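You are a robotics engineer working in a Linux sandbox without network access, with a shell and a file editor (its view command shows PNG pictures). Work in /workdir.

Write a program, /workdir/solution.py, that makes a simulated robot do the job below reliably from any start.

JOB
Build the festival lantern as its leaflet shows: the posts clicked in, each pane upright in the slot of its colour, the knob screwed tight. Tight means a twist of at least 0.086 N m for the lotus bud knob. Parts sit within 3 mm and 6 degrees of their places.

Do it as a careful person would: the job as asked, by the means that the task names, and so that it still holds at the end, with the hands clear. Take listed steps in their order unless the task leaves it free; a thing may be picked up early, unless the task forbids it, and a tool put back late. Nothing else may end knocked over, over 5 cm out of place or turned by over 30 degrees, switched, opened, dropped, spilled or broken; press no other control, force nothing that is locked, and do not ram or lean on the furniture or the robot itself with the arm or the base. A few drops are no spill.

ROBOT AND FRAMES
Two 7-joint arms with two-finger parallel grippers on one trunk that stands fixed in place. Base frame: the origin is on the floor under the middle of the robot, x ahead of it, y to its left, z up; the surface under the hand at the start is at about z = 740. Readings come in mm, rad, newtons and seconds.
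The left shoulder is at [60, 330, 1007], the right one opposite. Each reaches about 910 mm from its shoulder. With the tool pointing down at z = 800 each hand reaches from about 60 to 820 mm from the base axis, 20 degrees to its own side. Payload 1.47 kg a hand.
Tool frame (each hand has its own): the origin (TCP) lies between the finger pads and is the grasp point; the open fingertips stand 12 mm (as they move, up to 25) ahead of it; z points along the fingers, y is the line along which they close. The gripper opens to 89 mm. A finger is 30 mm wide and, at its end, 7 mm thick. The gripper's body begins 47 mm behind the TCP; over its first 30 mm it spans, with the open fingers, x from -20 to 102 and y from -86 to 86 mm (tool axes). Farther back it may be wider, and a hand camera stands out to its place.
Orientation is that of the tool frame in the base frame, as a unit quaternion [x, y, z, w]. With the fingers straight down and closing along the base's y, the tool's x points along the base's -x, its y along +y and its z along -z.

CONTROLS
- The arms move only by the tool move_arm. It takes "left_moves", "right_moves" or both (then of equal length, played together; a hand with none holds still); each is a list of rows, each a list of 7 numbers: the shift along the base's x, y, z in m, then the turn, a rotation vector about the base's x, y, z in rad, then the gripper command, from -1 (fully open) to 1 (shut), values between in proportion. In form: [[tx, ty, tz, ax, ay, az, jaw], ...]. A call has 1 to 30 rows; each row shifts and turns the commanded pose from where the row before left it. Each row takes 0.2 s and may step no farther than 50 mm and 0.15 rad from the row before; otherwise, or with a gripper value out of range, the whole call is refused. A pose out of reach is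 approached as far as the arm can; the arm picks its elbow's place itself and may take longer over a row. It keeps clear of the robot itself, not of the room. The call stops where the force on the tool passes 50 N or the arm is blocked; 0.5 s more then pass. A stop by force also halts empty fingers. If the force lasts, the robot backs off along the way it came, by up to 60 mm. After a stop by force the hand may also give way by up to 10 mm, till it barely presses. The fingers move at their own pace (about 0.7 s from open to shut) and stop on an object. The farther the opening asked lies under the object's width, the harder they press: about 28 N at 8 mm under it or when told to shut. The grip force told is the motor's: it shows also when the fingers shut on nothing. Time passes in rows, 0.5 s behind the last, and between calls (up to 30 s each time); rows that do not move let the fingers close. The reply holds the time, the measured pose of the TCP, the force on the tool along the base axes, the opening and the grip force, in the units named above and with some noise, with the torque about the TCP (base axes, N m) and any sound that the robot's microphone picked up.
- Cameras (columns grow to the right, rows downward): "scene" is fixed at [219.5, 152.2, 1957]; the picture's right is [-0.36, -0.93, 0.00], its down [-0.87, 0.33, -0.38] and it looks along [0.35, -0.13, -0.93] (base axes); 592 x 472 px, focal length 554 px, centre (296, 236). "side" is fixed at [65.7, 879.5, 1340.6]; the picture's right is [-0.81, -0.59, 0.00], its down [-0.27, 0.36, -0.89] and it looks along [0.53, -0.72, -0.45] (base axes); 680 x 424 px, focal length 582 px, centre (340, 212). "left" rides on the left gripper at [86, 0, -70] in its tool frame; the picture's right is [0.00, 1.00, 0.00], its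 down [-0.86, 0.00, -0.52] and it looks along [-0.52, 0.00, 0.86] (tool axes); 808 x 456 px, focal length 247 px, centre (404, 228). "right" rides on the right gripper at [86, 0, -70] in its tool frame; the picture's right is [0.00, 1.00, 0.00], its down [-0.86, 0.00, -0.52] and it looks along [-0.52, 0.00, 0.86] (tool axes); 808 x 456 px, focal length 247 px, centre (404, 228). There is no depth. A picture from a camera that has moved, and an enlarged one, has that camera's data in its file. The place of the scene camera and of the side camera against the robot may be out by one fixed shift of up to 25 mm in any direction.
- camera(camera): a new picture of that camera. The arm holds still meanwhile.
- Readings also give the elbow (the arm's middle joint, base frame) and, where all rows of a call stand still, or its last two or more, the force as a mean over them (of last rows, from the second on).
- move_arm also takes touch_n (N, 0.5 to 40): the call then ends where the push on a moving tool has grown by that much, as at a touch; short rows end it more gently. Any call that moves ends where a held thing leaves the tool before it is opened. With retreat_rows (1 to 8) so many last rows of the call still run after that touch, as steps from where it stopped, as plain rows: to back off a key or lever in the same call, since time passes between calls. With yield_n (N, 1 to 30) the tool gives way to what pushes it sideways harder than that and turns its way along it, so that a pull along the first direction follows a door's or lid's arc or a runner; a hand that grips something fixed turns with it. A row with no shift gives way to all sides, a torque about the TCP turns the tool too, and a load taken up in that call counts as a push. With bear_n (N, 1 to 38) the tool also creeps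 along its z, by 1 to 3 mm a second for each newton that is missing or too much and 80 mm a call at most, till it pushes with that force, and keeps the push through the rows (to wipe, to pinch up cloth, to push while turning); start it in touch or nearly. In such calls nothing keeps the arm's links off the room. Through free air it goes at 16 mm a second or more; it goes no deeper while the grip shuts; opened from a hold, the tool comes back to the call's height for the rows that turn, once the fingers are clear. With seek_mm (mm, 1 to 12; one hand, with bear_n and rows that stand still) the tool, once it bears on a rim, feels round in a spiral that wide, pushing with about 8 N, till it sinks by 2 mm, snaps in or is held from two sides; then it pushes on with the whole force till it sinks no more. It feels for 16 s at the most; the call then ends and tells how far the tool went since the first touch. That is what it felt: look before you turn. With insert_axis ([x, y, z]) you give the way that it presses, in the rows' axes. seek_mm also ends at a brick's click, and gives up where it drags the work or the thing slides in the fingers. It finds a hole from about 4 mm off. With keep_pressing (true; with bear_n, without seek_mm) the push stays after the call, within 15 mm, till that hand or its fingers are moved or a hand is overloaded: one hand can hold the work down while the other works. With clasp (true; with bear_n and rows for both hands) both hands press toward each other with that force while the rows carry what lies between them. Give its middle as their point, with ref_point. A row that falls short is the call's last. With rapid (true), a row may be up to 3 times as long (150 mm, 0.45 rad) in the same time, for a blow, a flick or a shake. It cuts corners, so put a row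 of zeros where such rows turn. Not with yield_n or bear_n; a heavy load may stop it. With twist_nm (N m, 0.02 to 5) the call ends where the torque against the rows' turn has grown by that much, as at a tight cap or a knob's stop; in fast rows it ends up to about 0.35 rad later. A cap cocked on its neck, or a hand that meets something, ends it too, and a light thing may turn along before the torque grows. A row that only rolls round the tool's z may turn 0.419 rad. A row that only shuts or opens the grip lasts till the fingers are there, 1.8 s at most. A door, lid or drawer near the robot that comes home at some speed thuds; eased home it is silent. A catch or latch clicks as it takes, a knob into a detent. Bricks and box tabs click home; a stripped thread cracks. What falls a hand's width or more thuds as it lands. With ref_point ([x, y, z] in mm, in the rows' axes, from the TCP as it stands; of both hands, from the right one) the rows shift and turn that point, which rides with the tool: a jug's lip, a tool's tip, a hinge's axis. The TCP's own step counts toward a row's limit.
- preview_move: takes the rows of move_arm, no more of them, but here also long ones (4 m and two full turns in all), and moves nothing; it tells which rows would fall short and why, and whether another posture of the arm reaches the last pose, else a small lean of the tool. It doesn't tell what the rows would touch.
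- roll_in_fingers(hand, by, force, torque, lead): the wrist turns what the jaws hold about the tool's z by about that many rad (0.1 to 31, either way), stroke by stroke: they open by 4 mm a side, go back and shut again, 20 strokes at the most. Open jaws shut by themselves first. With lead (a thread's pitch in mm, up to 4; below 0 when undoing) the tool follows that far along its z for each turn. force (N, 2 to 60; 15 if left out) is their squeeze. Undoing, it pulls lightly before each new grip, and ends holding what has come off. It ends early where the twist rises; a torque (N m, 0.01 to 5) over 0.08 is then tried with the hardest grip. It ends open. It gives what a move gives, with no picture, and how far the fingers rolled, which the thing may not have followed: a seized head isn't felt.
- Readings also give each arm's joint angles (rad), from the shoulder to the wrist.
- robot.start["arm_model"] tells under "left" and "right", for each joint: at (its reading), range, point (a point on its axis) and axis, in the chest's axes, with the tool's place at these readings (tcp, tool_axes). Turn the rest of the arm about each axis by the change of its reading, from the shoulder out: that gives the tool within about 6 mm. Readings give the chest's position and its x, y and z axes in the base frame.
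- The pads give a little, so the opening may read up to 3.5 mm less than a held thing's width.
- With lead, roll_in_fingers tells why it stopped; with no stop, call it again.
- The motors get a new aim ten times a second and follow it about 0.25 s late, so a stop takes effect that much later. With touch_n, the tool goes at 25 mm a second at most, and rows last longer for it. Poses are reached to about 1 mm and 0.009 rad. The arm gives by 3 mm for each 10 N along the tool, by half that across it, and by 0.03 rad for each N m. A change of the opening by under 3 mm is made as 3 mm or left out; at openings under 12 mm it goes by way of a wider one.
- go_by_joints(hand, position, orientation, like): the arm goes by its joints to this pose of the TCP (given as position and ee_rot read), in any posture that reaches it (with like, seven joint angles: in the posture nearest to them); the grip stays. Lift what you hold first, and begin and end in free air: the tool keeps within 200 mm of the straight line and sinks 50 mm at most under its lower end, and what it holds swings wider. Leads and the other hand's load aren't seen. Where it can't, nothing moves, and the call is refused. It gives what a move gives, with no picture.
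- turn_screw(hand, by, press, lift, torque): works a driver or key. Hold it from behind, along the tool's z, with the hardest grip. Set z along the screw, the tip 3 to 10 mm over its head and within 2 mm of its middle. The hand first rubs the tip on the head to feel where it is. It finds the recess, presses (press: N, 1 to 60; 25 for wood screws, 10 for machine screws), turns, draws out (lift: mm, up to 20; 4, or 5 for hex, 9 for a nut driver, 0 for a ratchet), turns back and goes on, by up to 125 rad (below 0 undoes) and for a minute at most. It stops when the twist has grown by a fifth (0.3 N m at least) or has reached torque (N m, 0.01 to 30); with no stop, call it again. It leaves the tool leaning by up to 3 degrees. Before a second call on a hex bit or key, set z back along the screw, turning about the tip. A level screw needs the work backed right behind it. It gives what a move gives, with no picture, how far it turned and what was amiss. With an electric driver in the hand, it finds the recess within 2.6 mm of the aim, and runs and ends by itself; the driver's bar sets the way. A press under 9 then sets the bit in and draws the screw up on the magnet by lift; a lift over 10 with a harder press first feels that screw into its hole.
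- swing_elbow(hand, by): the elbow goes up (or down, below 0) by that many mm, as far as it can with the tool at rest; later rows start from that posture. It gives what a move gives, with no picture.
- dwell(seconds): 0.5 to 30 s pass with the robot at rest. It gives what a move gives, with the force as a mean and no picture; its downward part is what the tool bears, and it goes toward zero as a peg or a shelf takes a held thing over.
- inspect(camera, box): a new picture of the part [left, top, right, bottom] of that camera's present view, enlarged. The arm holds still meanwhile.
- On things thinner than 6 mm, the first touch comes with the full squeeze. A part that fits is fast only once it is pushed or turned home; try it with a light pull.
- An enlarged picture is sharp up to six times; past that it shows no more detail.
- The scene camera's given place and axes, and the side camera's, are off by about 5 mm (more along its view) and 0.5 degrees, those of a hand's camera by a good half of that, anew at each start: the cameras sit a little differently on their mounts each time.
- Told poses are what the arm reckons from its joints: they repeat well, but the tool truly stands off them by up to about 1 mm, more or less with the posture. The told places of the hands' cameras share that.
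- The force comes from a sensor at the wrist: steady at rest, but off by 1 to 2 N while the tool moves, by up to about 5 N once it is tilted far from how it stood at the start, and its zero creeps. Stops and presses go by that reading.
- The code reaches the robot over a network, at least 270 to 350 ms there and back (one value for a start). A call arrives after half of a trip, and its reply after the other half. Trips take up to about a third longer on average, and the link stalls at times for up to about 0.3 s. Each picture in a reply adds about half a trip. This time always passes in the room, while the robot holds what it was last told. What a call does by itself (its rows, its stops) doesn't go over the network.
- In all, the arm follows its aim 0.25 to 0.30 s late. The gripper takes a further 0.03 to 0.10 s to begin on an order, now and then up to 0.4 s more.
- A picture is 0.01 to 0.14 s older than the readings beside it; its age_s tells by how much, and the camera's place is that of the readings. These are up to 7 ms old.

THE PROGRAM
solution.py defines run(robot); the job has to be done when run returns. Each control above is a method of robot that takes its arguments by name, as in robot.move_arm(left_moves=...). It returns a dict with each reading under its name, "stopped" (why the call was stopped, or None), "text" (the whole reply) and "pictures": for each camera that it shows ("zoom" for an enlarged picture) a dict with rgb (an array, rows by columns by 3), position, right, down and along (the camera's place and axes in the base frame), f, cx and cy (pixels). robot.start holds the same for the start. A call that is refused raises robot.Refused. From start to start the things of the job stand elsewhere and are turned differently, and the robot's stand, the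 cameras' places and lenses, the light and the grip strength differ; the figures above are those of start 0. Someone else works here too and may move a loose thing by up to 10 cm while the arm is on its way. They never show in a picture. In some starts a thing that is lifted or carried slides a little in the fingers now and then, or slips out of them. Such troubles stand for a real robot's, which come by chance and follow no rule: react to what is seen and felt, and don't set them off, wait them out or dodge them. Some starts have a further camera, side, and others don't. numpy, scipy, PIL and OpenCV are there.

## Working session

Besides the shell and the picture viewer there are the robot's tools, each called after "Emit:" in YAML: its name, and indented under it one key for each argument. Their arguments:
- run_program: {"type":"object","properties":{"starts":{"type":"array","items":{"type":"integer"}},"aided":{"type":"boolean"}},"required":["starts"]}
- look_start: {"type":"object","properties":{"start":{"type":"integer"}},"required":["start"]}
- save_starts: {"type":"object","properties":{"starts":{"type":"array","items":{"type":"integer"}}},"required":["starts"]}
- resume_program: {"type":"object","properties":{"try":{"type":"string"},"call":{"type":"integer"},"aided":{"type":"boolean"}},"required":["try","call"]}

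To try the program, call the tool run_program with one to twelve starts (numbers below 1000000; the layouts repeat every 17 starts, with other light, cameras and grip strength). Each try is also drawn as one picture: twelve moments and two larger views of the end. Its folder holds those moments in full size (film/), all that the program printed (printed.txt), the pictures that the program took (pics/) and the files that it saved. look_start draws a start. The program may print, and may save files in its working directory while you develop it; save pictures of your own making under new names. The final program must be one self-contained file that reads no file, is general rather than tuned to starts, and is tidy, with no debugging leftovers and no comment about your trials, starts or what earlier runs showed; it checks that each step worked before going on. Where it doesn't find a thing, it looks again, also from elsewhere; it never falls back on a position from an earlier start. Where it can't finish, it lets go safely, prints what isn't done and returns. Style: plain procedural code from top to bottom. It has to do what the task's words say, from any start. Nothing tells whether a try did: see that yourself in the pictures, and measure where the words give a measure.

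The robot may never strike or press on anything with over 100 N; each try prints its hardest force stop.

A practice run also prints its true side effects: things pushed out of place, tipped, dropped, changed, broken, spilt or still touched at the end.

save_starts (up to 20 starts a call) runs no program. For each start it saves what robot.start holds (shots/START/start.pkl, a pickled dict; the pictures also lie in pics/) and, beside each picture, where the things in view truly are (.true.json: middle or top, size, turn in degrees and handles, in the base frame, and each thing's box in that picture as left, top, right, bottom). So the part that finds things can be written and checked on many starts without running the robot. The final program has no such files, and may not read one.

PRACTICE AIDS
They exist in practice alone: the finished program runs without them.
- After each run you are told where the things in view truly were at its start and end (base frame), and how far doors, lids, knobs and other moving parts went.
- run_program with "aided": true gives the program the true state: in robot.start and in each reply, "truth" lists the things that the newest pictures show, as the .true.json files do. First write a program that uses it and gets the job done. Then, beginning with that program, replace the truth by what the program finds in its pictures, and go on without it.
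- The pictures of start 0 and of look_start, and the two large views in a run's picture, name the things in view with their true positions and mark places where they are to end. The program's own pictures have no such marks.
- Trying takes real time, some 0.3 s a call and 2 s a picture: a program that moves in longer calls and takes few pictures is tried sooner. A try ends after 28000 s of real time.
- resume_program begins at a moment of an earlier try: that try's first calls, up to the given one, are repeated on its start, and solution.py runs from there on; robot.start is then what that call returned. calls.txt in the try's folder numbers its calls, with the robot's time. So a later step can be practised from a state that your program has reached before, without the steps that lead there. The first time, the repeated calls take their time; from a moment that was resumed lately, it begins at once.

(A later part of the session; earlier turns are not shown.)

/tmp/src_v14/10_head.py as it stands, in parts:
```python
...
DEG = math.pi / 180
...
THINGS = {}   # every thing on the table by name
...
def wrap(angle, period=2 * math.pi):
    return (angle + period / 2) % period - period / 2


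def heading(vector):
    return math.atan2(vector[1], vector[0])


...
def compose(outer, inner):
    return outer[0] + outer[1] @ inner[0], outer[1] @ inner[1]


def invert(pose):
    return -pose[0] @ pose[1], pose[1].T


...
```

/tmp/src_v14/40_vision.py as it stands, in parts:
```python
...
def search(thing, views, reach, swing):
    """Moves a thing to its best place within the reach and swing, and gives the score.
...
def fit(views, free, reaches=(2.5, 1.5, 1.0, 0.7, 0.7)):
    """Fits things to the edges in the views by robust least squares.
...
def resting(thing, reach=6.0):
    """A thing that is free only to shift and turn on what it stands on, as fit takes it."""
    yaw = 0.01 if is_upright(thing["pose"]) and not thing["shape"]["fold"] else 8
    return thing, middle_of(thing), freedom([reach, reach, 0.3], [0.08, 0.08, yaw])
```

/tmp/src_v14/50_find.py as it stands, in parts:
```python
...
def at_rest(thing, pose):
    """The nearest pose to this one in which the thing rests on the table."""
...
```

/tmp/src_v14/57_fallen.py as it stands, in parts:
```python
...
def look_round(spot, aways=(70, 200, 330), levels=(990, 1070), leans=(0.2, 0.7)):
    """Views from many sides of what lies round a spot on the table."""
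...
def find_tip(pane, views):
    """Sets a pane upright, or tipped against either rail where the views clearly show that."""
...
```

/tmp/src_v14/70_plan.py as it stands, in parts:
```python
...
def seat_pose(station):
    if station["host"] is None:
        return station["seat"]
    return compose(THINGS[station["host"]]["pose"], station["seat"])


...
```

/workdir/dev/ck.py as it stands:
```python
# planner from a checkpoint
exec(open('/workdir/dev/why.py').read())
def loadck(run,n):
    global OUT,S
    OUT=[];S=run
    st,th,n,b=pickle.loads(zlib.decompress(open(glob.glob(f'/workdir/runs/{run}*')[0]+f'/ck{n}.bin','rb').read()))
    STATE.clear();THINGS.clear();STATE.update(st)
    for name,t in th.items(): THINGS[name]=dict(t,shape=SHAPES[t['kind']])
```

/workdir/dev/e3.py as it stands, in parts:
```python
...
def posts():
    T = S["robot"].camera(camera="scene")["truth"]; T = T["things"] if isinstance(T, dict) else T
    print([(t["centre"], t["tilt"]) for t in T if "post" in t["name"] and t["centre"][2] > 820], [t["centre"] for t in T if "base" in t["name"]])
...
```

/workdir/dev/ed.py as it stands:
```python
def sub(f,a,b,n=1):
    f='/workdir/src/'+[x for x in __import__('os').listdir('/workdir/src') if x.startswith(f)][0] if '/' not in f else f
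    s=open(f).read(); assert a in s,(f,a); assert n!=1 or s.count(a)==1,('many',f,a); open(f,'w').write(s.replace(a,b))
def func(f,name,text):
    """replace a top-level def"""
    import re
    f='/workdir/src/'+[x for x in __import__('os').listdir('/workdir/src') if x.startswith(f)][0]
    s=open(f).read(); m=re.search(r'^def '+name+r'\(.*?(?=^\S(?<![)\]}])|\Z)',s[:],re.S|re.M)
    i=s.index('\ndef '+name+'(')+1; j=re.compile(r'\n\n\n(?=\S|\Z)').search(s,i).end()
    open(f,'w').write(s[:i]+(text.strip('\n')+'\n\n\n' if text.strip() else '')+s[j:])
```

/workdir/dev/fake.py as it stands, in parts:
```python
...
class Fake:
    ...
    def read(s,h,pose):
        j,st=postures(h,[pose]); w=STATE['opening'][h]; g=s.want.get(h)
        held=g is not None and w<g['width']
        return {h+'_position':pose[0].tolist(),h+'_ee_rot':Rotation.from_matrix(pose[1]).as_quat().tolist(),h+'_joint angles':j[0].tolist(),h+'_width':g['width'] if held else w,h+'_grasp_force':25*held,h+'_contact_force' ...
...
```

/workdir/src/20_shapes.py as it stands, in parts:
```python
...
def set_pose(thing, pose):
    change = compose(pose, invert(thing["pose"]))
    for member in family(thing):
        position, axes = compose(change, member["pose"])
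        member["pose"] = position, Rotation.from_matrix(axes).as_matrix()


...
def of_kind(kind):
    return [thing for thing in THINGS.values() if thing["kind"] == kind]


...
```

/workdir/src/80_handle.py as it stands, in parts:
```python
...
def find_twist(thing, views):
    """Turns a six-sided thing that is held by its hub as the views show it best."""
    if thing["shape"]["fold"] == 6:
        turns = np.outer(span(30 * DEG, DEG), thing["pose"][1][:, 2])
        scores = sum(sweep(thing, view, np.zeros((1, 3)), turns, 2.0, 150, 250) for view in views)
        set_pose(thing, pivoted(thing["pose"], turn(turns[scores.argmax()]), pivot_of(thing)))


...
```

```bash
cd /workdir && cat dev/t23.py | head -20; python3 - <<'E'
exec(open('dev/ed.py').read())
func('57','panes_stand','''
def twist_of(roof):
    """How far the roof, which may spin on its stud, is from having its corners over the posts."""
    return wrap(heading((THINGS["base"]["pose"][1].T @ roof["pose"][1])[:, 0]), 60 * DEG)


def look_over_lantern():
    """Measures from round the covered lantern how its panes lean and how its roof is turned.
    Frame and roof have play, so the base is measured without them."""
    base, frame, roof = THINGS["base"], THINGS["frame"], THINGS["roof"]
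    views = look_round(base["pose"][0], (260, 340), (900, 970), (0.7, 1.1))
    set_pose(base, at_rest(base, base["pose"]))
    for post in of_kind("post"):
        set_pose(post, seat_pose(post["station"]))
    on_base, frame["host"] = compose(invert(base["pose"]), frame["pose"]), None
    search(base, views, 8, 0.3)
    fit(views, [resting(base, 1.5)])
    set_pose(base, at_rest(base, base["pose"]))
    set_pose(frame, compose(base["pose"], on_base))
    if roof["host"] == "frame":
        find_twist(roof, views)
        fit(views, [resting(roof, 2.0)])
    for pane in of_kind("pane"):
        find_tip(pane, views)
    frame["host"] = "base"
''')
E
tail -30 src/57_fallen.py | head -5; sed -i 's/^def look_over_lantern/def look_over_lantern/' src/57_fallen.py; tail -c 200 src/57_fallen.py | od -c | tail -3
```

```text
# collect panes_stand cases
exec(open('/workdir/dev/off.py').read())
import re
os.makedirs('data/stand',exist_ok=True)
for d in sorted(glob.glob('runs/03[3-9]_*')):
    L=open(d+'/log.txt').read().split('\n'); k=0
    for i,l in enumerate(L):
        if l.strip().startswith('> panes_stand'):
            fid=next(int(re.search(r'fit \[(\d+)',m).group(1)) for m in L[i:] if 'fit [' in m)
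            vs,_,_=snap(os.path.basename(d)+'/',fid) if False else (None,None,None)
            g=glob.glob; glob.glob=lambda p,g=g,d=d: ['/workdir/'+d] if p.endswith('*') and '/pics/' not in p else g(p)
            vs,_,_=snap('x',fid); glob.glob=g
            for v in vs: v['rgb']=cv2.imencode('.png',(v['rgb']/STATE['gains'].get(v['camera'],1)).round().astype(np.uint8))[1]; v.pop('maps')
            th={n:{a:b for a,b in t.items() if a!='shape'} for n,t in THINGS.items()}
            pickle.dump((dict(STATE),th,vs,'base',None),open(f'data/stand/{os.path.basename(d)}_{k}.pkl','wb')); k+=1
            print(d,fid,len(vs))
    shares[0] = max(shares[0] + 0.15, 0.73)
    set_pose(pane, poses[max(shares, key=shares.get)])


def twist_of(roof):
0000260   r   a   m   e   [   "   h   o   s   t   "   ]       =       "
0000300   b   a   s   e   "  \n  \n  \n
0000310
```

```bash
cd /workdir && ls src dev && wc -l src/*.py && cat src/57_fallen.py && cat src/90_job.py
```

```text
dev:
cal003.npy
cases.py
ck.py
collect.py
drop.py
e1.py
e2.py
e3.py
ed.py
emb.py
fake.py
fake2.py
fn.py
g1.py
g2.py
geo.py
lib0.py
log.py
off.py
peek.py
pk.py
pk2.py
pose.py
slides.py
t1.py
t10.py
t11.py
t12.py
t13.py
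t14.py
t15.py
t16.py
t17.py
t18.py
t19.py
t2.py
t20.py
t21.py
t22.py
t23.py
t24.py
t25.py
t26.py
t3.py
t7.py
t8.py
t9.py
top.sh
why.py
x1.py
x2.py
x3.py
x_bump.py
x_cover.py
x_room.py
x_unscrew.py

src:
10_head.py
20_shapes.py
30_arm.py
40_vision.py
50_find.py
55_survey.py
57_fallen.py
60_move.py
70_plan.py
80_handle.py
90_job.py
   114 src/10_head.py
   240 src/20_shapes.py
   155 src/30_arm.py
   415 src/40_vision.py
   172 src/50_find.py
   268 src/55_survey.py
   363 src/57_fallen.py
   262 src/60_move.py
   414 src/70_plan.py
   584 src/80_handle.py
   219 src/90_job.py
  3206 total
# ---------------------------------------------------------------- finding what has fallen

CELL = 5.0   # the side of the cells in which a fallen thing is sought


def viewpoints(hand, spot, tree, aways, levels, leans):
    """Poses in easy reach from which the hand faces a spot, each with how awkward it is."""
    bearing, poses = heading(spot - shoulder(hand)), []
    for around, away, level, lean, roll in grid(span(2.0, 0.4), aways, levels, leans,
                                                (-1.4, 0, 1.4)):
        toward = spin(bearing + around)[:, 0]
        poses.append((vec(*(spot - away * toward)[:2], level),
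                      turn(lean * np.cross(toward, UP)) @ tool_axes(bearing + roll)))
    joints, strain = postures(hand, poses)
    wrists = arm_links(hand, joints)[0][:, 4]
    own_side = (SIDE[hand] * wrists[:, 1] > 40) & (wrists[:, 0] > 130)
    awkward = (0.15 - joints[:, 1]).clip(0) + (0.5 - joints[:, 5]).clip(0) + strain ** 3
    easy = (strain < 0.8) & own_side & (arm_gaps(tree, hand, joints) > 40)
    return [(poses[k], awkward[k]) for k in np.flatnonzero(easy)]


def go_and_look(hand, ranked, tree):
    """Takes the hand to the best of some (cost, pose) that has room and a way to it."""
    roomy = (pose for _, pose in sorted(ranked, key=lambda pair: pair[0])
             if hand_gap(tree, pose, OPEN) > 35)
    STATE["opening"][hand] = OPEN
    return any(travel(hand, pose) for pose in itertools.islice(roomy, 6))


def look_round(spot, aways=(70, 200, 330), levels=(990, 1070), leans=(0.2, 0.7)):
    """Views from many sides of what lies round a spot on the table."""
    around, rays = spot + grid(span(130, 65), span(130, 65), (5, 130)), [np.zeros(3)]
    for hand in HANDS:
        park(hand)
    views = [photo(camera, around) for camera in fixed_cameras()]
    for hand, count in zip(sorted(HANDS, key=lambda hand: norm(spot - shoulder(hand))), (3, 2)):
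        tree, lens = obstacles(hand), lens_of(hand)
        options = viewpoints(hand, spot, tree, aways, levels, leans)
        for _ in range(count):
            ranked = []
            for pose, awkward in options:
                view = lens_at(lens, pose)
                ray = view["told"][0] - spot
                novelty = min(norm(unit(ray) - np.array(rays)).min(), 0.7)
                ranked.append((norm(ray) / 600 + 0.4 * awkward - 1.5 * novelty
                               - in_sight(view, around, []).mean(), pose))
            if go_and_look(hand, ranked, tree):
                views.append(photo(hand, around))
                rays.append(unit(lens_of(hand)["told"][0] - spot))
        park(hand)
    return [view for view in views if view]


def buried(points, things):
    """Which points lie well inside the table or one of the things."""
    inside = points[:, 2] < TABLE - 2
    for thing in things:
        near = np.flatnonzero(norm(points - middle_of(thing)) < thing["shape"]["radius"])
        local = carry(invert(thing["pose"]), points[near])
        for planes in thing["shape"]["solids"]:
            inside[near] |= (local @ planes[:, :3].T + planes[:, 3]).max(1) < -1.5
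    return inside


def colour_votes(thing, view, points):
    """How much a view speaks for or against the thing being at each point. Its colour counts
    for little in front of known things that have that colour too."""
    shrink = shrink_for(view, points.mean(0), 0.6 * CELL)
    names = {thing["colour"] or COLOUR_NAMES[int(c)] for c in set(thing["shape"]["dots"][:, 6])}

    def likeness_at(picture, places):
        pixels = project(view, places)
        return np.max([sample_map(picture, name, shrink, pixels) for name in names], axis=0)

    others = known_things([thing])
    unlike = [other for other in others if other["kind"] != "leaflet" and np.mean(
        np.r_[0, likeness_at(view, dots_in_sight(view, [other], 100)[0])] > 0.4) < 0.3]
    alike = likeness_at(view, points)
    anew = likeness_at(unexplained(view, [thing, *unlike]), points)
    seen = np.concatenate([in_sight(view, part, others) for part in np.array_split(points, 40)])
    return seen * ((alike - 0.3).clip(max=0.12) + (anew - 0.4).clip(0, 0.25))


def unlike_ones(poses, scores, apart, most):
    """The best poses, leaving out those whose ends are near those of a better one."""
    ends = np.array([[position, position + 100 * axes[:, 2]] for position, axes in poses])
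    scores, kept = scores.copy(), []
    while len(kept) < most and scores.max() > -9:
        kept.append(poses[scores.argmax()])
        scores[norm(ends - ends[scores.argmax()]).sum(1) < apart] = -9
    return kept


def likely_poses(thing, views, spot):
    """Poses of any kind round a spot, at which the views show the thing's colours and edges."""
    shape, size = thing["shape"], (69, 69, 50)
    cells = np.indices(size).reshape(3, -1).T
    points = spot + CELL * (cells - (34, 34, -0.5))
    votes = np.mean([colour_votes(thing, view, points) for view in views], axis=0)
    votes = np.where(buried(points, known_things([thing])), -0.3, votes).reshape(size)
    smooth = gaussian_filter(votes.clip(0), shape["radius"] / CELL / 5)
    middles = np.argsort(-smooth.ravel())[:6000]
    rim = int(shape["radius"] / CELL) + 2
    votes = np.pad(votes, rim, constant_values=-0.2).astype(np.float32)
    strides = np.array(votes.strides) // votes.itemsize
    body = shape["dots"][:40, :3] - shape["dots"][:40, 3:6] - shape["middle"]
    turns = Rotation.random(2000, random_state=0).as_matrix()
    starts = (cells[middles] + rim) @ strides
    offsets = (body @ turns.transpose(0, 2, 1) / CELL).round().astype(int) @ strides
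    scores = np.array([votes.ravel()[row[:, None] + starts].mean(0) for row in offsets])
    poses = [(points[middle] - turns[k] @ shape["middle"], turns[k])
             for middle, k in zip(middles, scores.argmax(0))]
    poses, merits = unlike_ones(poses, scores.max(0), 25, 150), []
    for pose in poses:
        set_pose(thing, pose)
        merits.append(sum(sweep(thing, view, 3 * grid(*[(-1, 0, 1)] * 3), [0 * UP], 4, 40, 80)
                          for view in views).max())
    return unlike_ones(poses, np.array(merits), 50, 6)


def rod_merits(view, field, shrink, middles, ways):
    """How well a map of edges shows both long sides of a post that lies at each middle and way."""
    normals = unit(np.cross(ways, middles - eye_of(view)[0]))
    x, y = across_edges(view, normals).T
    axis = middles + np.linspace(-58, 58, 12)[:, None, None] * ways
    sides = [(sample(field, (project(view, axis + side * normals) + 0.5) / shrink - 0.5)
              * np.c_[x * x - y * y, 2 * x * y]).sum(2) for side in (-6, 6)]
    return np.minimum(*sides).clip(0).mean(0)


def likely_rods(post, views, spot):
    """Poses round a spot at which the views show a post's long edges where nothing known has any.
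    Each is first sought level in one view, and then along that view's lines of sight."""
    maps, poses, merits = [], [], []
    for view in views:
        shrink = shrink_for(view, spot, 2.0)
        field = scaled_map(view, "edges", shrink)
        fresh = np.ones(field.shape[:2], np.uint8)
        for x, y in project(view, edges_in_sight(view, known_things([post]), 9999)[0]) / shrink:
            cv2.circle(fresh, (int(x), int(y)), 1, 0, -1)
        maps.append((view, field * fresh[..., None], shrink))
    flat = grid(span(170, 14), span(170, 2.5), [24])
    level = [(spot + point, axes[:, 0]) for axes in map(spin, np.arange(0, 180, 3) * DEG)
             for point in flat @ axes.T]
    middles, ways = map(np.array, zip(*level))
    heights = TABLE + grid(range(6, 130, 3), range(6, 130, 3))
    for view, field, shrink in maps:
        scores, eye = rod_merits(view, field, shrink, middles, ways), eye_of(view)[0]
        for _ in range(4):
            k = scores.argmax()
            scores[(norm(middles - middles[k]) < 25) & (np.abs(ways @ ways[k]) > 0.9)] = 0
            rays = middles[k] + np.outer((-55, 55), ways[k]) - eye
            ends = eye + rays * ((heights - eye[2]) / rays[:, 2])[..., None]
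            tried = ends.mean(1), unit(ends[:, 1] - ends[:, 0])
            total = sum(rod_merits(*each, *tried) for each in maps)
            middle, way = (column[total.argmax()] for column in tried)
            poses.append((middle - 68 * way, align(UP, way)))
            merits.append(total.max())
    return unlike_ones(poses, np.array(merits), 40, 4)


def afloat(thing, reach):
    """A thing that is free in every way, as fit takes it."""
    swing = reach * 90 / thing["shape"]["radius"]
    return thing, middle_of(thing), freedom([reach] * 3, [swing] * 3)


def search_freely(thing, views):
    """Moves and turns a thing every way, in ever smaller steps, to where the views show it."""
    for step in (4.0, 3.0, 1.5):
        shifts = step * grid(*[range(-2, 3)] * 3)
        turns = grid((-1, 0, 1), (-1, 0, 1), (-1, 0, 1) if thing["shape"]["fold"] else [0])
        turns = turns * (1.5 * step / vec(*thing["shape"]["reaches"])) @ thing["pose"][1].T
        scores = sum(sweep(thing, view, shifts, turns, step, 60, 120) for view in views)
        row, column = np.unravel_index(scores.argmax(), scores.shape)
        set_pose(thing, shifted(pivoted(thing["pose"], turn(turns[row]), pivot_of(thing)),
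                                shifts[column]))


def tell_top(pane, views):
    """Turns a loose pane's pose end for end if the views say so: its dark rim is widest at the
    foot, and its emblem is nearer the top."""
    vote = 0.0
    for view in views:
        face = 2.5 * np.sign(carry(invert(pane["pose"]), eye_of(view)[0])[1])
        for way in (1, -1):
            rim, field, emblem = (carry(pane["pose"], grid(range(-wide, wide + 1, 2), [face],
                                                           59 + way * np.arange(*heights)))
                                  for wide, heights in ((22, (-52, -45)), (22, (-41, -35)),
                                                        (8, (13, 25))))
            rim, field, emblem = (sample(view["rgb"], project(view, points))[
                in_sight(view, points, known_things([pane]))] for points in (rim, field, emblem))
            clear = abs(unit(eye_of(view)[0] - middle_of(pane)) @ pane["pose"][1][:, 1])
            if min(len(rim), len(field)) > 40:
                vote += way * clear * np.log(np.median(field.sum(1)) / np.median(rim.sum(1)))
            if len(emblem) > 40:
                vote += 0.3 * way * clear * (colour_distance(chroma(emblem), pane["colour"])
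                                             > 0.3).mean()
    if vote < 0:
        set_pose(pane, end_for_end(pane))


def is_near_seat(thing, station):
    off = thing["pose"][0] - seat_pose(station)[0]
    return (norm(off[:2]) < (9 if thing["kind"] == "pane" else 3)
            and abs(off[2]) < station["short"] + 1 and lean_of(thing) < 9 * DEG)


def fit_freely(thing, views, pose, near):
    """Fits a thing from a pose, free in every way and then at rest, with the things near it.
    Gives (merit, pose) for each fit that is possible and borne out."""
    fits, others = [], known_things([thing])
    skins, places = cKDTree(skin_of(others)), [other["pose"] for other in near]
    set_pose(thing, pose)
    search_freely(thing, views)
    for at_ease in (False, True):
        if at_ease and norm(middle_of(thing) - carry(at_rest(thing, thing["pose"]),
                                                     thing["shape"]["middle"])) > 10:
            break
        if at_ease:
            set_pose(thing, at_rest(thing, thing["pose"]))
        fit(views, [resting(thing) if at_ease else afloat(thing, 4)]
            + [resting(other, 0.3) for other in near])
        for other, place in zip(near, places):
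            set_pose(other, place)
        skin = skin_of([thing])
        if (skins.query(skin)[0] < 3).mean() < 0.65 and buried(skin, others).mean() < 0.2 \
                and borne_out([thing], views):
            fits.append((merit_of(thing, views) + 0.02 * at_ease, thing["pose"]))
    return fits


def end_for_end(thing):
    return pivoted(thing["pose"], turn(math.pi * thing["pose"][1][:, 1]), middle_of(thing))


def turns_like(thing):
    return [thing["pose"], end_for_end(thing)]


def rests_like(thing):
    """Every way in which a compact thing may rest where it is posed."""
    start, spot, poses = thing["pose"], middle_of(thing), []
    for position, axes in resting_poses(thing["kind"]) if thing["shape"]["radius"] < 60 else ():
        for yaw in np.arange(1 if is_upright((position, axes)) else 6) * 60 * DEG:
            place_middle(thing, (position, spin(yaw) @ axes), spot)
            poses.append(thing["pose"])
    set_pose(thing, start)
    return poses


def review(things, views):
    """Checks how seated parts lean after a knock. Those that the views don't bear out are lost."""
    for thing in things:
        if thing["host"]:
            find_lean(thing, views)
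            fit(views, [resting(root_of(thing), 0.1), in_holder(thing)])
            edges, _, count = evidence([thing], views)
            for member in family(thing) if count > 200 and edges < 0.5 else ():
                member.update(host=None, lost=True)


def find_fallen(thing, least=1.2):
    """Looks for a part round where it was last known, however it has come to lie."""
    start, spot = thing["pose"], vec(*middle_of(thing)[:2], TABLE)
    views = look_round(spot)
    stations = [station for station in thing["stations"] if station["host"]]
    near = [other for other in known_things([thing])
            if other["host"] is None and not is_askew(other) and other["kind"] != "leaflet"
            and norm(other["pose"][0] - spot) < 300]
    fit(views, [resting(other) for other in near])
    for other in near:
        set_pose(other, at_rest(other, other["pose"]))
    poses = [pose for view in views[::3] for _, pose in likely_rests(thing, view, spot, 230)[:2]]
    poses += [start, *map(seat_pose, stations), *likely_poses(thing, views, spot)]
    poses += likely_rods(thing, views, spot) if thing["kind"] == "post" else []
    fits = [found for pose in poses for found in fit_freely(thing, views, pose, near)]
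    for poses_like in (rests_like, turns_like) if fits else ():
        set_pose(thing, max(fits, key=lambda found: found[0])[1])
        for pose in poses_like(thing):
            fits += fit_freely(thing, views, pose, near)
    merit, pose = max(fits, key=lambda found: found[0], default=(0, start))
    thing["lost"] = merit < least
    set_pose(thing, start if thing["lost"] else pose)
    if thing["lost"]:
        return False
    if thing["kind"] == "pane":
        tell_top(thing, views)
    pose = thing["pose"]
    if not any(is_near_seat(thing, station) and fit_seated(thing, station, views)
               for station in stations):
        set_pose(thing, pose)
        thing.update(lost=False, failures=[])
        if not is_askew(thing):
            set_pose(thing, at_rest(thing, pose))
    review([other for other in known_things([thing])
            if norm((middle_of(other) - middle_of(thing))[:2]) < 150], views)
    return True


def find_rolled(thing):
    """Looks for a part all over the table, and closely at each new spot where it seems to be."""
    start = thing["pose"]
    searched = [middle_of(thing)]
    for view in lookouts():
        if find(thing, view):
            thing["lost"] = True
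            if norm((middle_of(thing) - searched)[:, :2]).min() > 100:
                searched.append(middle_of(thing))
                if find_fallen(thing):
                    return True
    set_pose(thing, start)
    return False


def find_missing():
    """Finds again whatever has dropped out of a hand or is not where it was."""
    holders = [THINGS[name] for name in ("base", "rack", "block")]
    return find_lost(holders) and all(
        find_fallen(thing) or find_rolled(thing) or find_fallen(thing, 1.05)
        for thing in THINGS.values() if thing["lost"] and thing["host"] is None)


def find_tip(pane, views):
    """Sets a pane upright, or tipped against either rail where the views clearly show that."""
    base, shares = THINGS["base"], {}
    home, (foot, axes) = base["pose"], seat_pose(pane["station"])
    poses = {lean: (foot, turn(lean * DEG * axes[:, 0]) @ axes) for lean in (0, 6.7, -6.7)}
    for lean, pose in poses.items():
        set_pose(pane, pose)
        fit(views, [resting(base, 1.0), in_holder(pane)])
        shares[lean] = evidence([pane], views)[0]
        set_pose(base, home)
    shares[0] = max(shares[0] + 0.15, 0.73)
    set_pose(pane, poses[max(shares, key=shares.get)])


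def twist_of(roof):
    """How far the roof, which may spin on its stud, is from having its corners over the posts."""
    return wrap(heading((THINGS["base"]["pose"][1].T @ roof["pose"][1])[:, 0]), 60 * DEG)


def look_over_lantern():
    """Measures from round the covered lantern how its panes lean and how its roof is turned.
    Frame and roof have play, so the base is measured without them."""
    base, frame, roof = THINGS["base"], THINGS["frame"], THINGS["roof"]
    views = look_round(base["pose"][0], (260, 340), (900, 970), (0.7, 1.1))
    set_pose(base, at_rest(base, base["pose"]))
    for post in of_kind("post"):
        set_pose(post, seat_pose(post["station"]))
    on_base, frame["host"] = compose(invert(base["pose"]), frame["pose"]), None
    search(base, views, 8, 0.3)
    fit(views, [resting(base, 1.5)])
    set_pose(base, at_rest(base, base["pose"]))
    set_pose(frame, compose(base["pose"], on_base))
    if roof["host"] == "frame":
        find_twist(roof, views)
        fit(views, [resting(roof, 2.0)])
    for pane in of_kind("pane"):
        find_tip(pane, views)
    frame["host"] = "base"


# ---------------------------------------------------------------- the job

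def put_back(thing, stations):
    """Frees the hand of a thing that could not be put where it should go."""
    hand = thing["host"]
    for station in stations + way_stations(thing)[:3]:
        if thing["host"] == hand and thing["grip"]["places"] and put(thing, station, 0.0):
            release(thing, station, hand)
    if thing["host"] == hand:
        lay_down(thing)


def make_room(thing):
    """Moves a neighbour of a part that no grip can get at to another place in their holder."""
    def apart(pose):
        return norm(pose[0] - thing["pose"][0])

    for other in sorted(riders(thing["host"]), key=lambda other: -lean_of(other)):
        places = [station for station in way_stations(other) if apart(seat_pose(station)) > 60]
        if other is not thing and apart(other["pose"]) < 60 and plan_move(other, places):
            return bring(other, places)
    return False


def carry_on(thing, goals):
    """Carries a thing one hop nearer to the goals. Gives the station where a hand now holds it."""
    hop = plan_move(thing, goals)
    if hop is None:
        if thing["host"] in ("rack", "block"):
            make_room(thing)
        elif thing["host"] is None and not fetch(thing):
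            shove(thing)
        return None
    station, hand, grip, angle, end_angle = hop
    start = thing["station"] if thing["host"] else table_station(at_rest(thing, thing["pose"]))
    back = [] if thing["host"] or is_askew(thing) else [start]
    thing["stations"] = [start, station or goals[0]]
    if take(thing, hand, grip, angle) and (station or pass_over(thing, goals[0])) \
            and put(thing, station or goals[0], end_angle):
        return station or goals[0]
    thing["failures"].append((hand, grip["cost"]))
    if thing["host"] in HANDS:
        put_back(thing, back)
    return None


def bring(thing, goals, fasten=None):
    """Brings a thing to one of the goals, by way of other places if it takes another grip.
    fasten is what remains to be done there before the hand lets go."""
    for _ in range(10):
        refresh()
        if not find_missing():
            return False
        if not fasten and any(sits_at(thing, goal) for goal in goals):
            return True
        if fasten and is_at(thing, goals[0]):
            station = goals[0] if take_hold(thing, goals[0]) else None
        else:
            station = carry_on(thing, goals)
        if station:
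            hand, arrived = thing["host"], any(station is goal for goal in goals)
            fast = arrived and fasten is not None and fasten(thing, station)
            if release(thing, station, hand) and arrived and not fasten or fast:
                return True
    return False


def slide_base():
    """Draws the base along the table to where both hands reach all round it."""
    base = THINGS["base"]
    for _ in range(4):
        refresh()
        start = base["pose"][0]
        if max(norm((start - shoulder(hand))[:2]) for hand in HANDS) < 590:
            return True
        others = cKDTree(skin_of(known_things(family(base)))[:, :2])
        spots = SITE + grid(span(100, 10), span(60, 10), [0])
        way = start + np.linspace(0.2, 1, 9)[:, None, None] * (spots - start)
        room = others.query(way[..., :2])[0] - 108
        far = np.max([norm((spots - shoulder(hand))[:, :2]) for hand in HANDS], axis=0)
        merit = (0.3 * room[-1].clip(max=50) - far.clip(min=560) - 0.1 * norm(spots - start)
                 - 1000 * (room.min(0) < min(6, others.query(start[:2])[0] - 109)))
        spot = spots[merit.argmax()]
        if norm(spot - start) < 12:
            return True
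        hand, grip, angle = plan_slide(base, spot)
        if hand is None:
            return False
        if grasp(base, hand, grip, angle):
            aim = STATE["aim"][hand]
            shift = (spot - base["pose"][0]) * (1, 1, 0) + 0.5 * UP
            play(hand, straight(aim, shifted(aim, shift), 10))
            let_go(hand, grip["opening"])
            set_pose(base, at_rest(base, base["pose"]))
            look_at(base, hand)
    return False


def upright_spots(thing):
    return [station for station in way_stations(thing) if is_upright(station["seat"])]


def stand_knob():
    """Stands the knob up while there is room round it, if a grip can get at it yet."""
    knob = THINGS["knob"]
    if not is_upright(knob["pose"]) and plan_move(knob, upright_spots(knob)):
        bring(knob, upright_spots(knob))


def mount(stations):
    """Brings the named parts to their stations, unless they are there."""
    return all(is_at(THINGS[name], station) or bring(THINGS[name], [station])
               for name, station in stations.items())


def set_pane(pane, slot):
    """Brings a pane to its slot, and straightens it as long as it tips there."""
    for _ in range(5):
        if not bring(pane, [slot]):
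            return False
        if lean_of(pane) < 3 * DEG:
            break
        straighten(pane)
    return True


def set_panes_upright(slots):
    """Straightens the panes till all stand plumb: one that leans would tip at the next jolt."""
    for plumb in np.linspace(1.1, 1.8, 15) * DEG:
        refresh()
        if not look_over_panes():
            continue
        pane = max(of_kind("pane"), key=lean_of)
        if lean_of(pane) < plumb:
            return True
        straighten(pane)
        if not set_pane(pane, slots[pane["colour"]]):
            return False
    return look_over_panes() and max(map(lean_of, of_kind("pane"))) < 2.5 * DEG


def open_lantern():
    """Takes knob, roof and frame off, as far as they are on, and stands them on the table."""
    knob = THINGS["knob"]
    for _ in range(3):
        hand = knob["host"] == "roof" and take_hold(knob, knob["station"])
        if not hand:
            continue
        off = unscrew(knob, knob["station"])
        ease_wrist(hand)
        if off:
            put_back(knob, upright_spots(knob))
        else:
            release(knob, knob["station"], hand)
    return knob["host"] != "roof" and all(
        cover["host"] is None or bring(cover, upright_spots(cover))
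        for cover in (THINGS["roof"], THINGS["frame"]))


def close_lantern(slots):
    """Puts frame, roof and knob on. If a pane tips meanwhile, they come off again and it is set
    upright. Gives the step that is left undone."""
    covers = {"frame": make_station("base", (142 * UP, LEVEL), 12, 24, 95),
              "roof": make_station("frame", (10 * UP, LEVEL), 32, 60, 110, 2.5, foot=22),
              "knob": make_station("roof", (44 * UP, LEVEL), 10, 25, 25, 7.7, steepest=0)}
    for tries_left in (3, 2, 1, 0):
        if not (open_lantern() and set_panes_upright(slots)):
            break
        for name, station in covers.items():
            if not bring(THINGS[name], [station], screw if name == "knob" else None):
                return f"the {name}"
            if (tries_left or name == "knob") and not panes_stand():
                break
        else:
            return None
    return "setting the panes upright"


def build():
    """The leaflet's steps in their order. Gives the first that is left undone."""
    if not survey():
        return "finding the parts"
    stand_knob()
    light = {"lamp": make_station("base", (PLATE * UP, LEVEL), 7.6, 26, 28),
             "drum": make_station("lamp", (38 * UP, LEVEL), 18, 72, 32, 2.5, foot=38)}
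    if not mount(light):
        return "the lamp and its shadow drum"
    slide_base()
    stand_knob()
    sockets = [make_station("base", socket, 13.6, 145, 20, 6.0, steepest=0) for socket in SOCKETS]
    sockets.sort(key=lambda socket: -norm(seat_pose(socket)[0] - shoulder("left")))
    for socket in sockets:
        post = min(of_kind("post"), key=lambda post: (post["host"] == "base",
                                                      norm(post["pose"][0] - shoulder("left"))))
        if not (bring(post, [socket], press) and mount(light)):
            return "the posts"
    slots = {colour: make_station("base", STATE["slots"][colour], 13.0, 148, 40, 6.0)
             for colour in PANE_ORDER}
    for colour, slot in slots.items():
        pane = next(pane for pane in of_kind("pane") if pane["colour"] == colour)
        if not (set_pane(pane, slot) and mount(light)):
            return f"the {colour} pane"
    return close_lantern(slots)


def run(robot):
    take_stock(robot)
    for hand in HANDS:
        go_by_joints(hand, parking_pose(hand))
    try:
        undone = build()
    except (robot.Refused, ValueError, IndexError, cv2.error) as error:
        undone = f"the step at hand ({error})"
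    for hand in HANDS:
        for thing in riders(hand):
            lay_down(thing)
    for hand in HANDS:
        park(hand)
    print("The lantern is built." if undone is None else f"Not done: {undone}, and what follows.")
```

```bash
cd /workdir && cat build.sh mk.sh
```

```text
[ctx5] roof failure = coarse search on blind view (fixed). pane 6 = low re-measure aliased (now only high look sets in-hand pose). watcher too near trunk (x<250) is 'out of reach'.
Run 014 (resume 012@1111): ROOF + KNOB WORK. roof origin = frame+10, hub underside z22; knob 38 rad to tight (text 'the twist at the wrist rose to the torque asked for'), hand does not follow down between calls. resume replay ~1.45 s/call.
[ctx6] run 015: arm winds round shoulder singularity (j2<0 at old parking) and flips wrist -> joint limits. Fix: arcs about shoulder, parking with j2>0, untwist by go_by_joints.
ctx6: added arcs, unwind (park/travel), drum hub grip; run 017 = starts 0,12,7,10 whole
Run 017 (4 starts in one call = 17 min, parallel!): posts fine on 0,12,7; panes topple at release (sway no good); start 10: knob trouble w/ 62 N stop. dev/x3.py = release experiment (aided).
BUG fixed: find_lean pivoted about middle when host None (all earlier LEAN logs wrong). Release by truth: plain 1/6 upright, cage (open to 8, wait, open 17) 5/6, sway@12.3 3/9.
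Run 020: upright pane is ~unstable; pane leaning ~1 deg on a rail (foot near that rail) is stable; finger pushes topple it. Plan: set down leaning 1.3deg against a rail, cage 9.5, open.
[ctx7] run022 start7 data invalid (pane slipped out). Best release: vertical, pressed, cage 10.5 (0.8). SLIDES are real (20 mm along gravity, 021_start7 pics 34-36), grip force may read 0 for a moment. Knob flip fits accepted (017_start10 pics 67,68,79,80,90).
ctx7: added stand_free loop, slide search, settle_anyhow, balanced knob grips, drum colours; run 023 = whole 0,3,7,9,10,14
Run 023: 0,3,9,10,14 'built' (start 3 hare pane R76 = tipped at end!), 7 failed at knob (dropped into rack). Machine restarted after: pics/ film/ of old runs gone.
#!/bin/bash
# build.sh [dev file...]: solution.py = src + dev tails
cd /workdir; cat src/*.py "$@" > solution.py; python3 -m py_compile solution.py
#!/bin/bash
# mk.sh [RUN CALL] : dev build with logging; with RUN CALL embeds that checkpoint. env STOP=n stops before the n+1th step
cd /workdir; : > /tmp/ck.py
if [ -n "$1" ]; then echo "CHECKPOINT='$(base64 -w0 $(ls -d runs/$1 runs/$1* 2>/dev/null | head -1)/ck$2.bin)'" > /tmp/ck.py; fi
[ -n "$STOP" ] && echo "STOP_AFTER=$STOP" >> /tmp/ck.py
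./build.sh /tmp/ck.py dev/log.py $EXTRA
```

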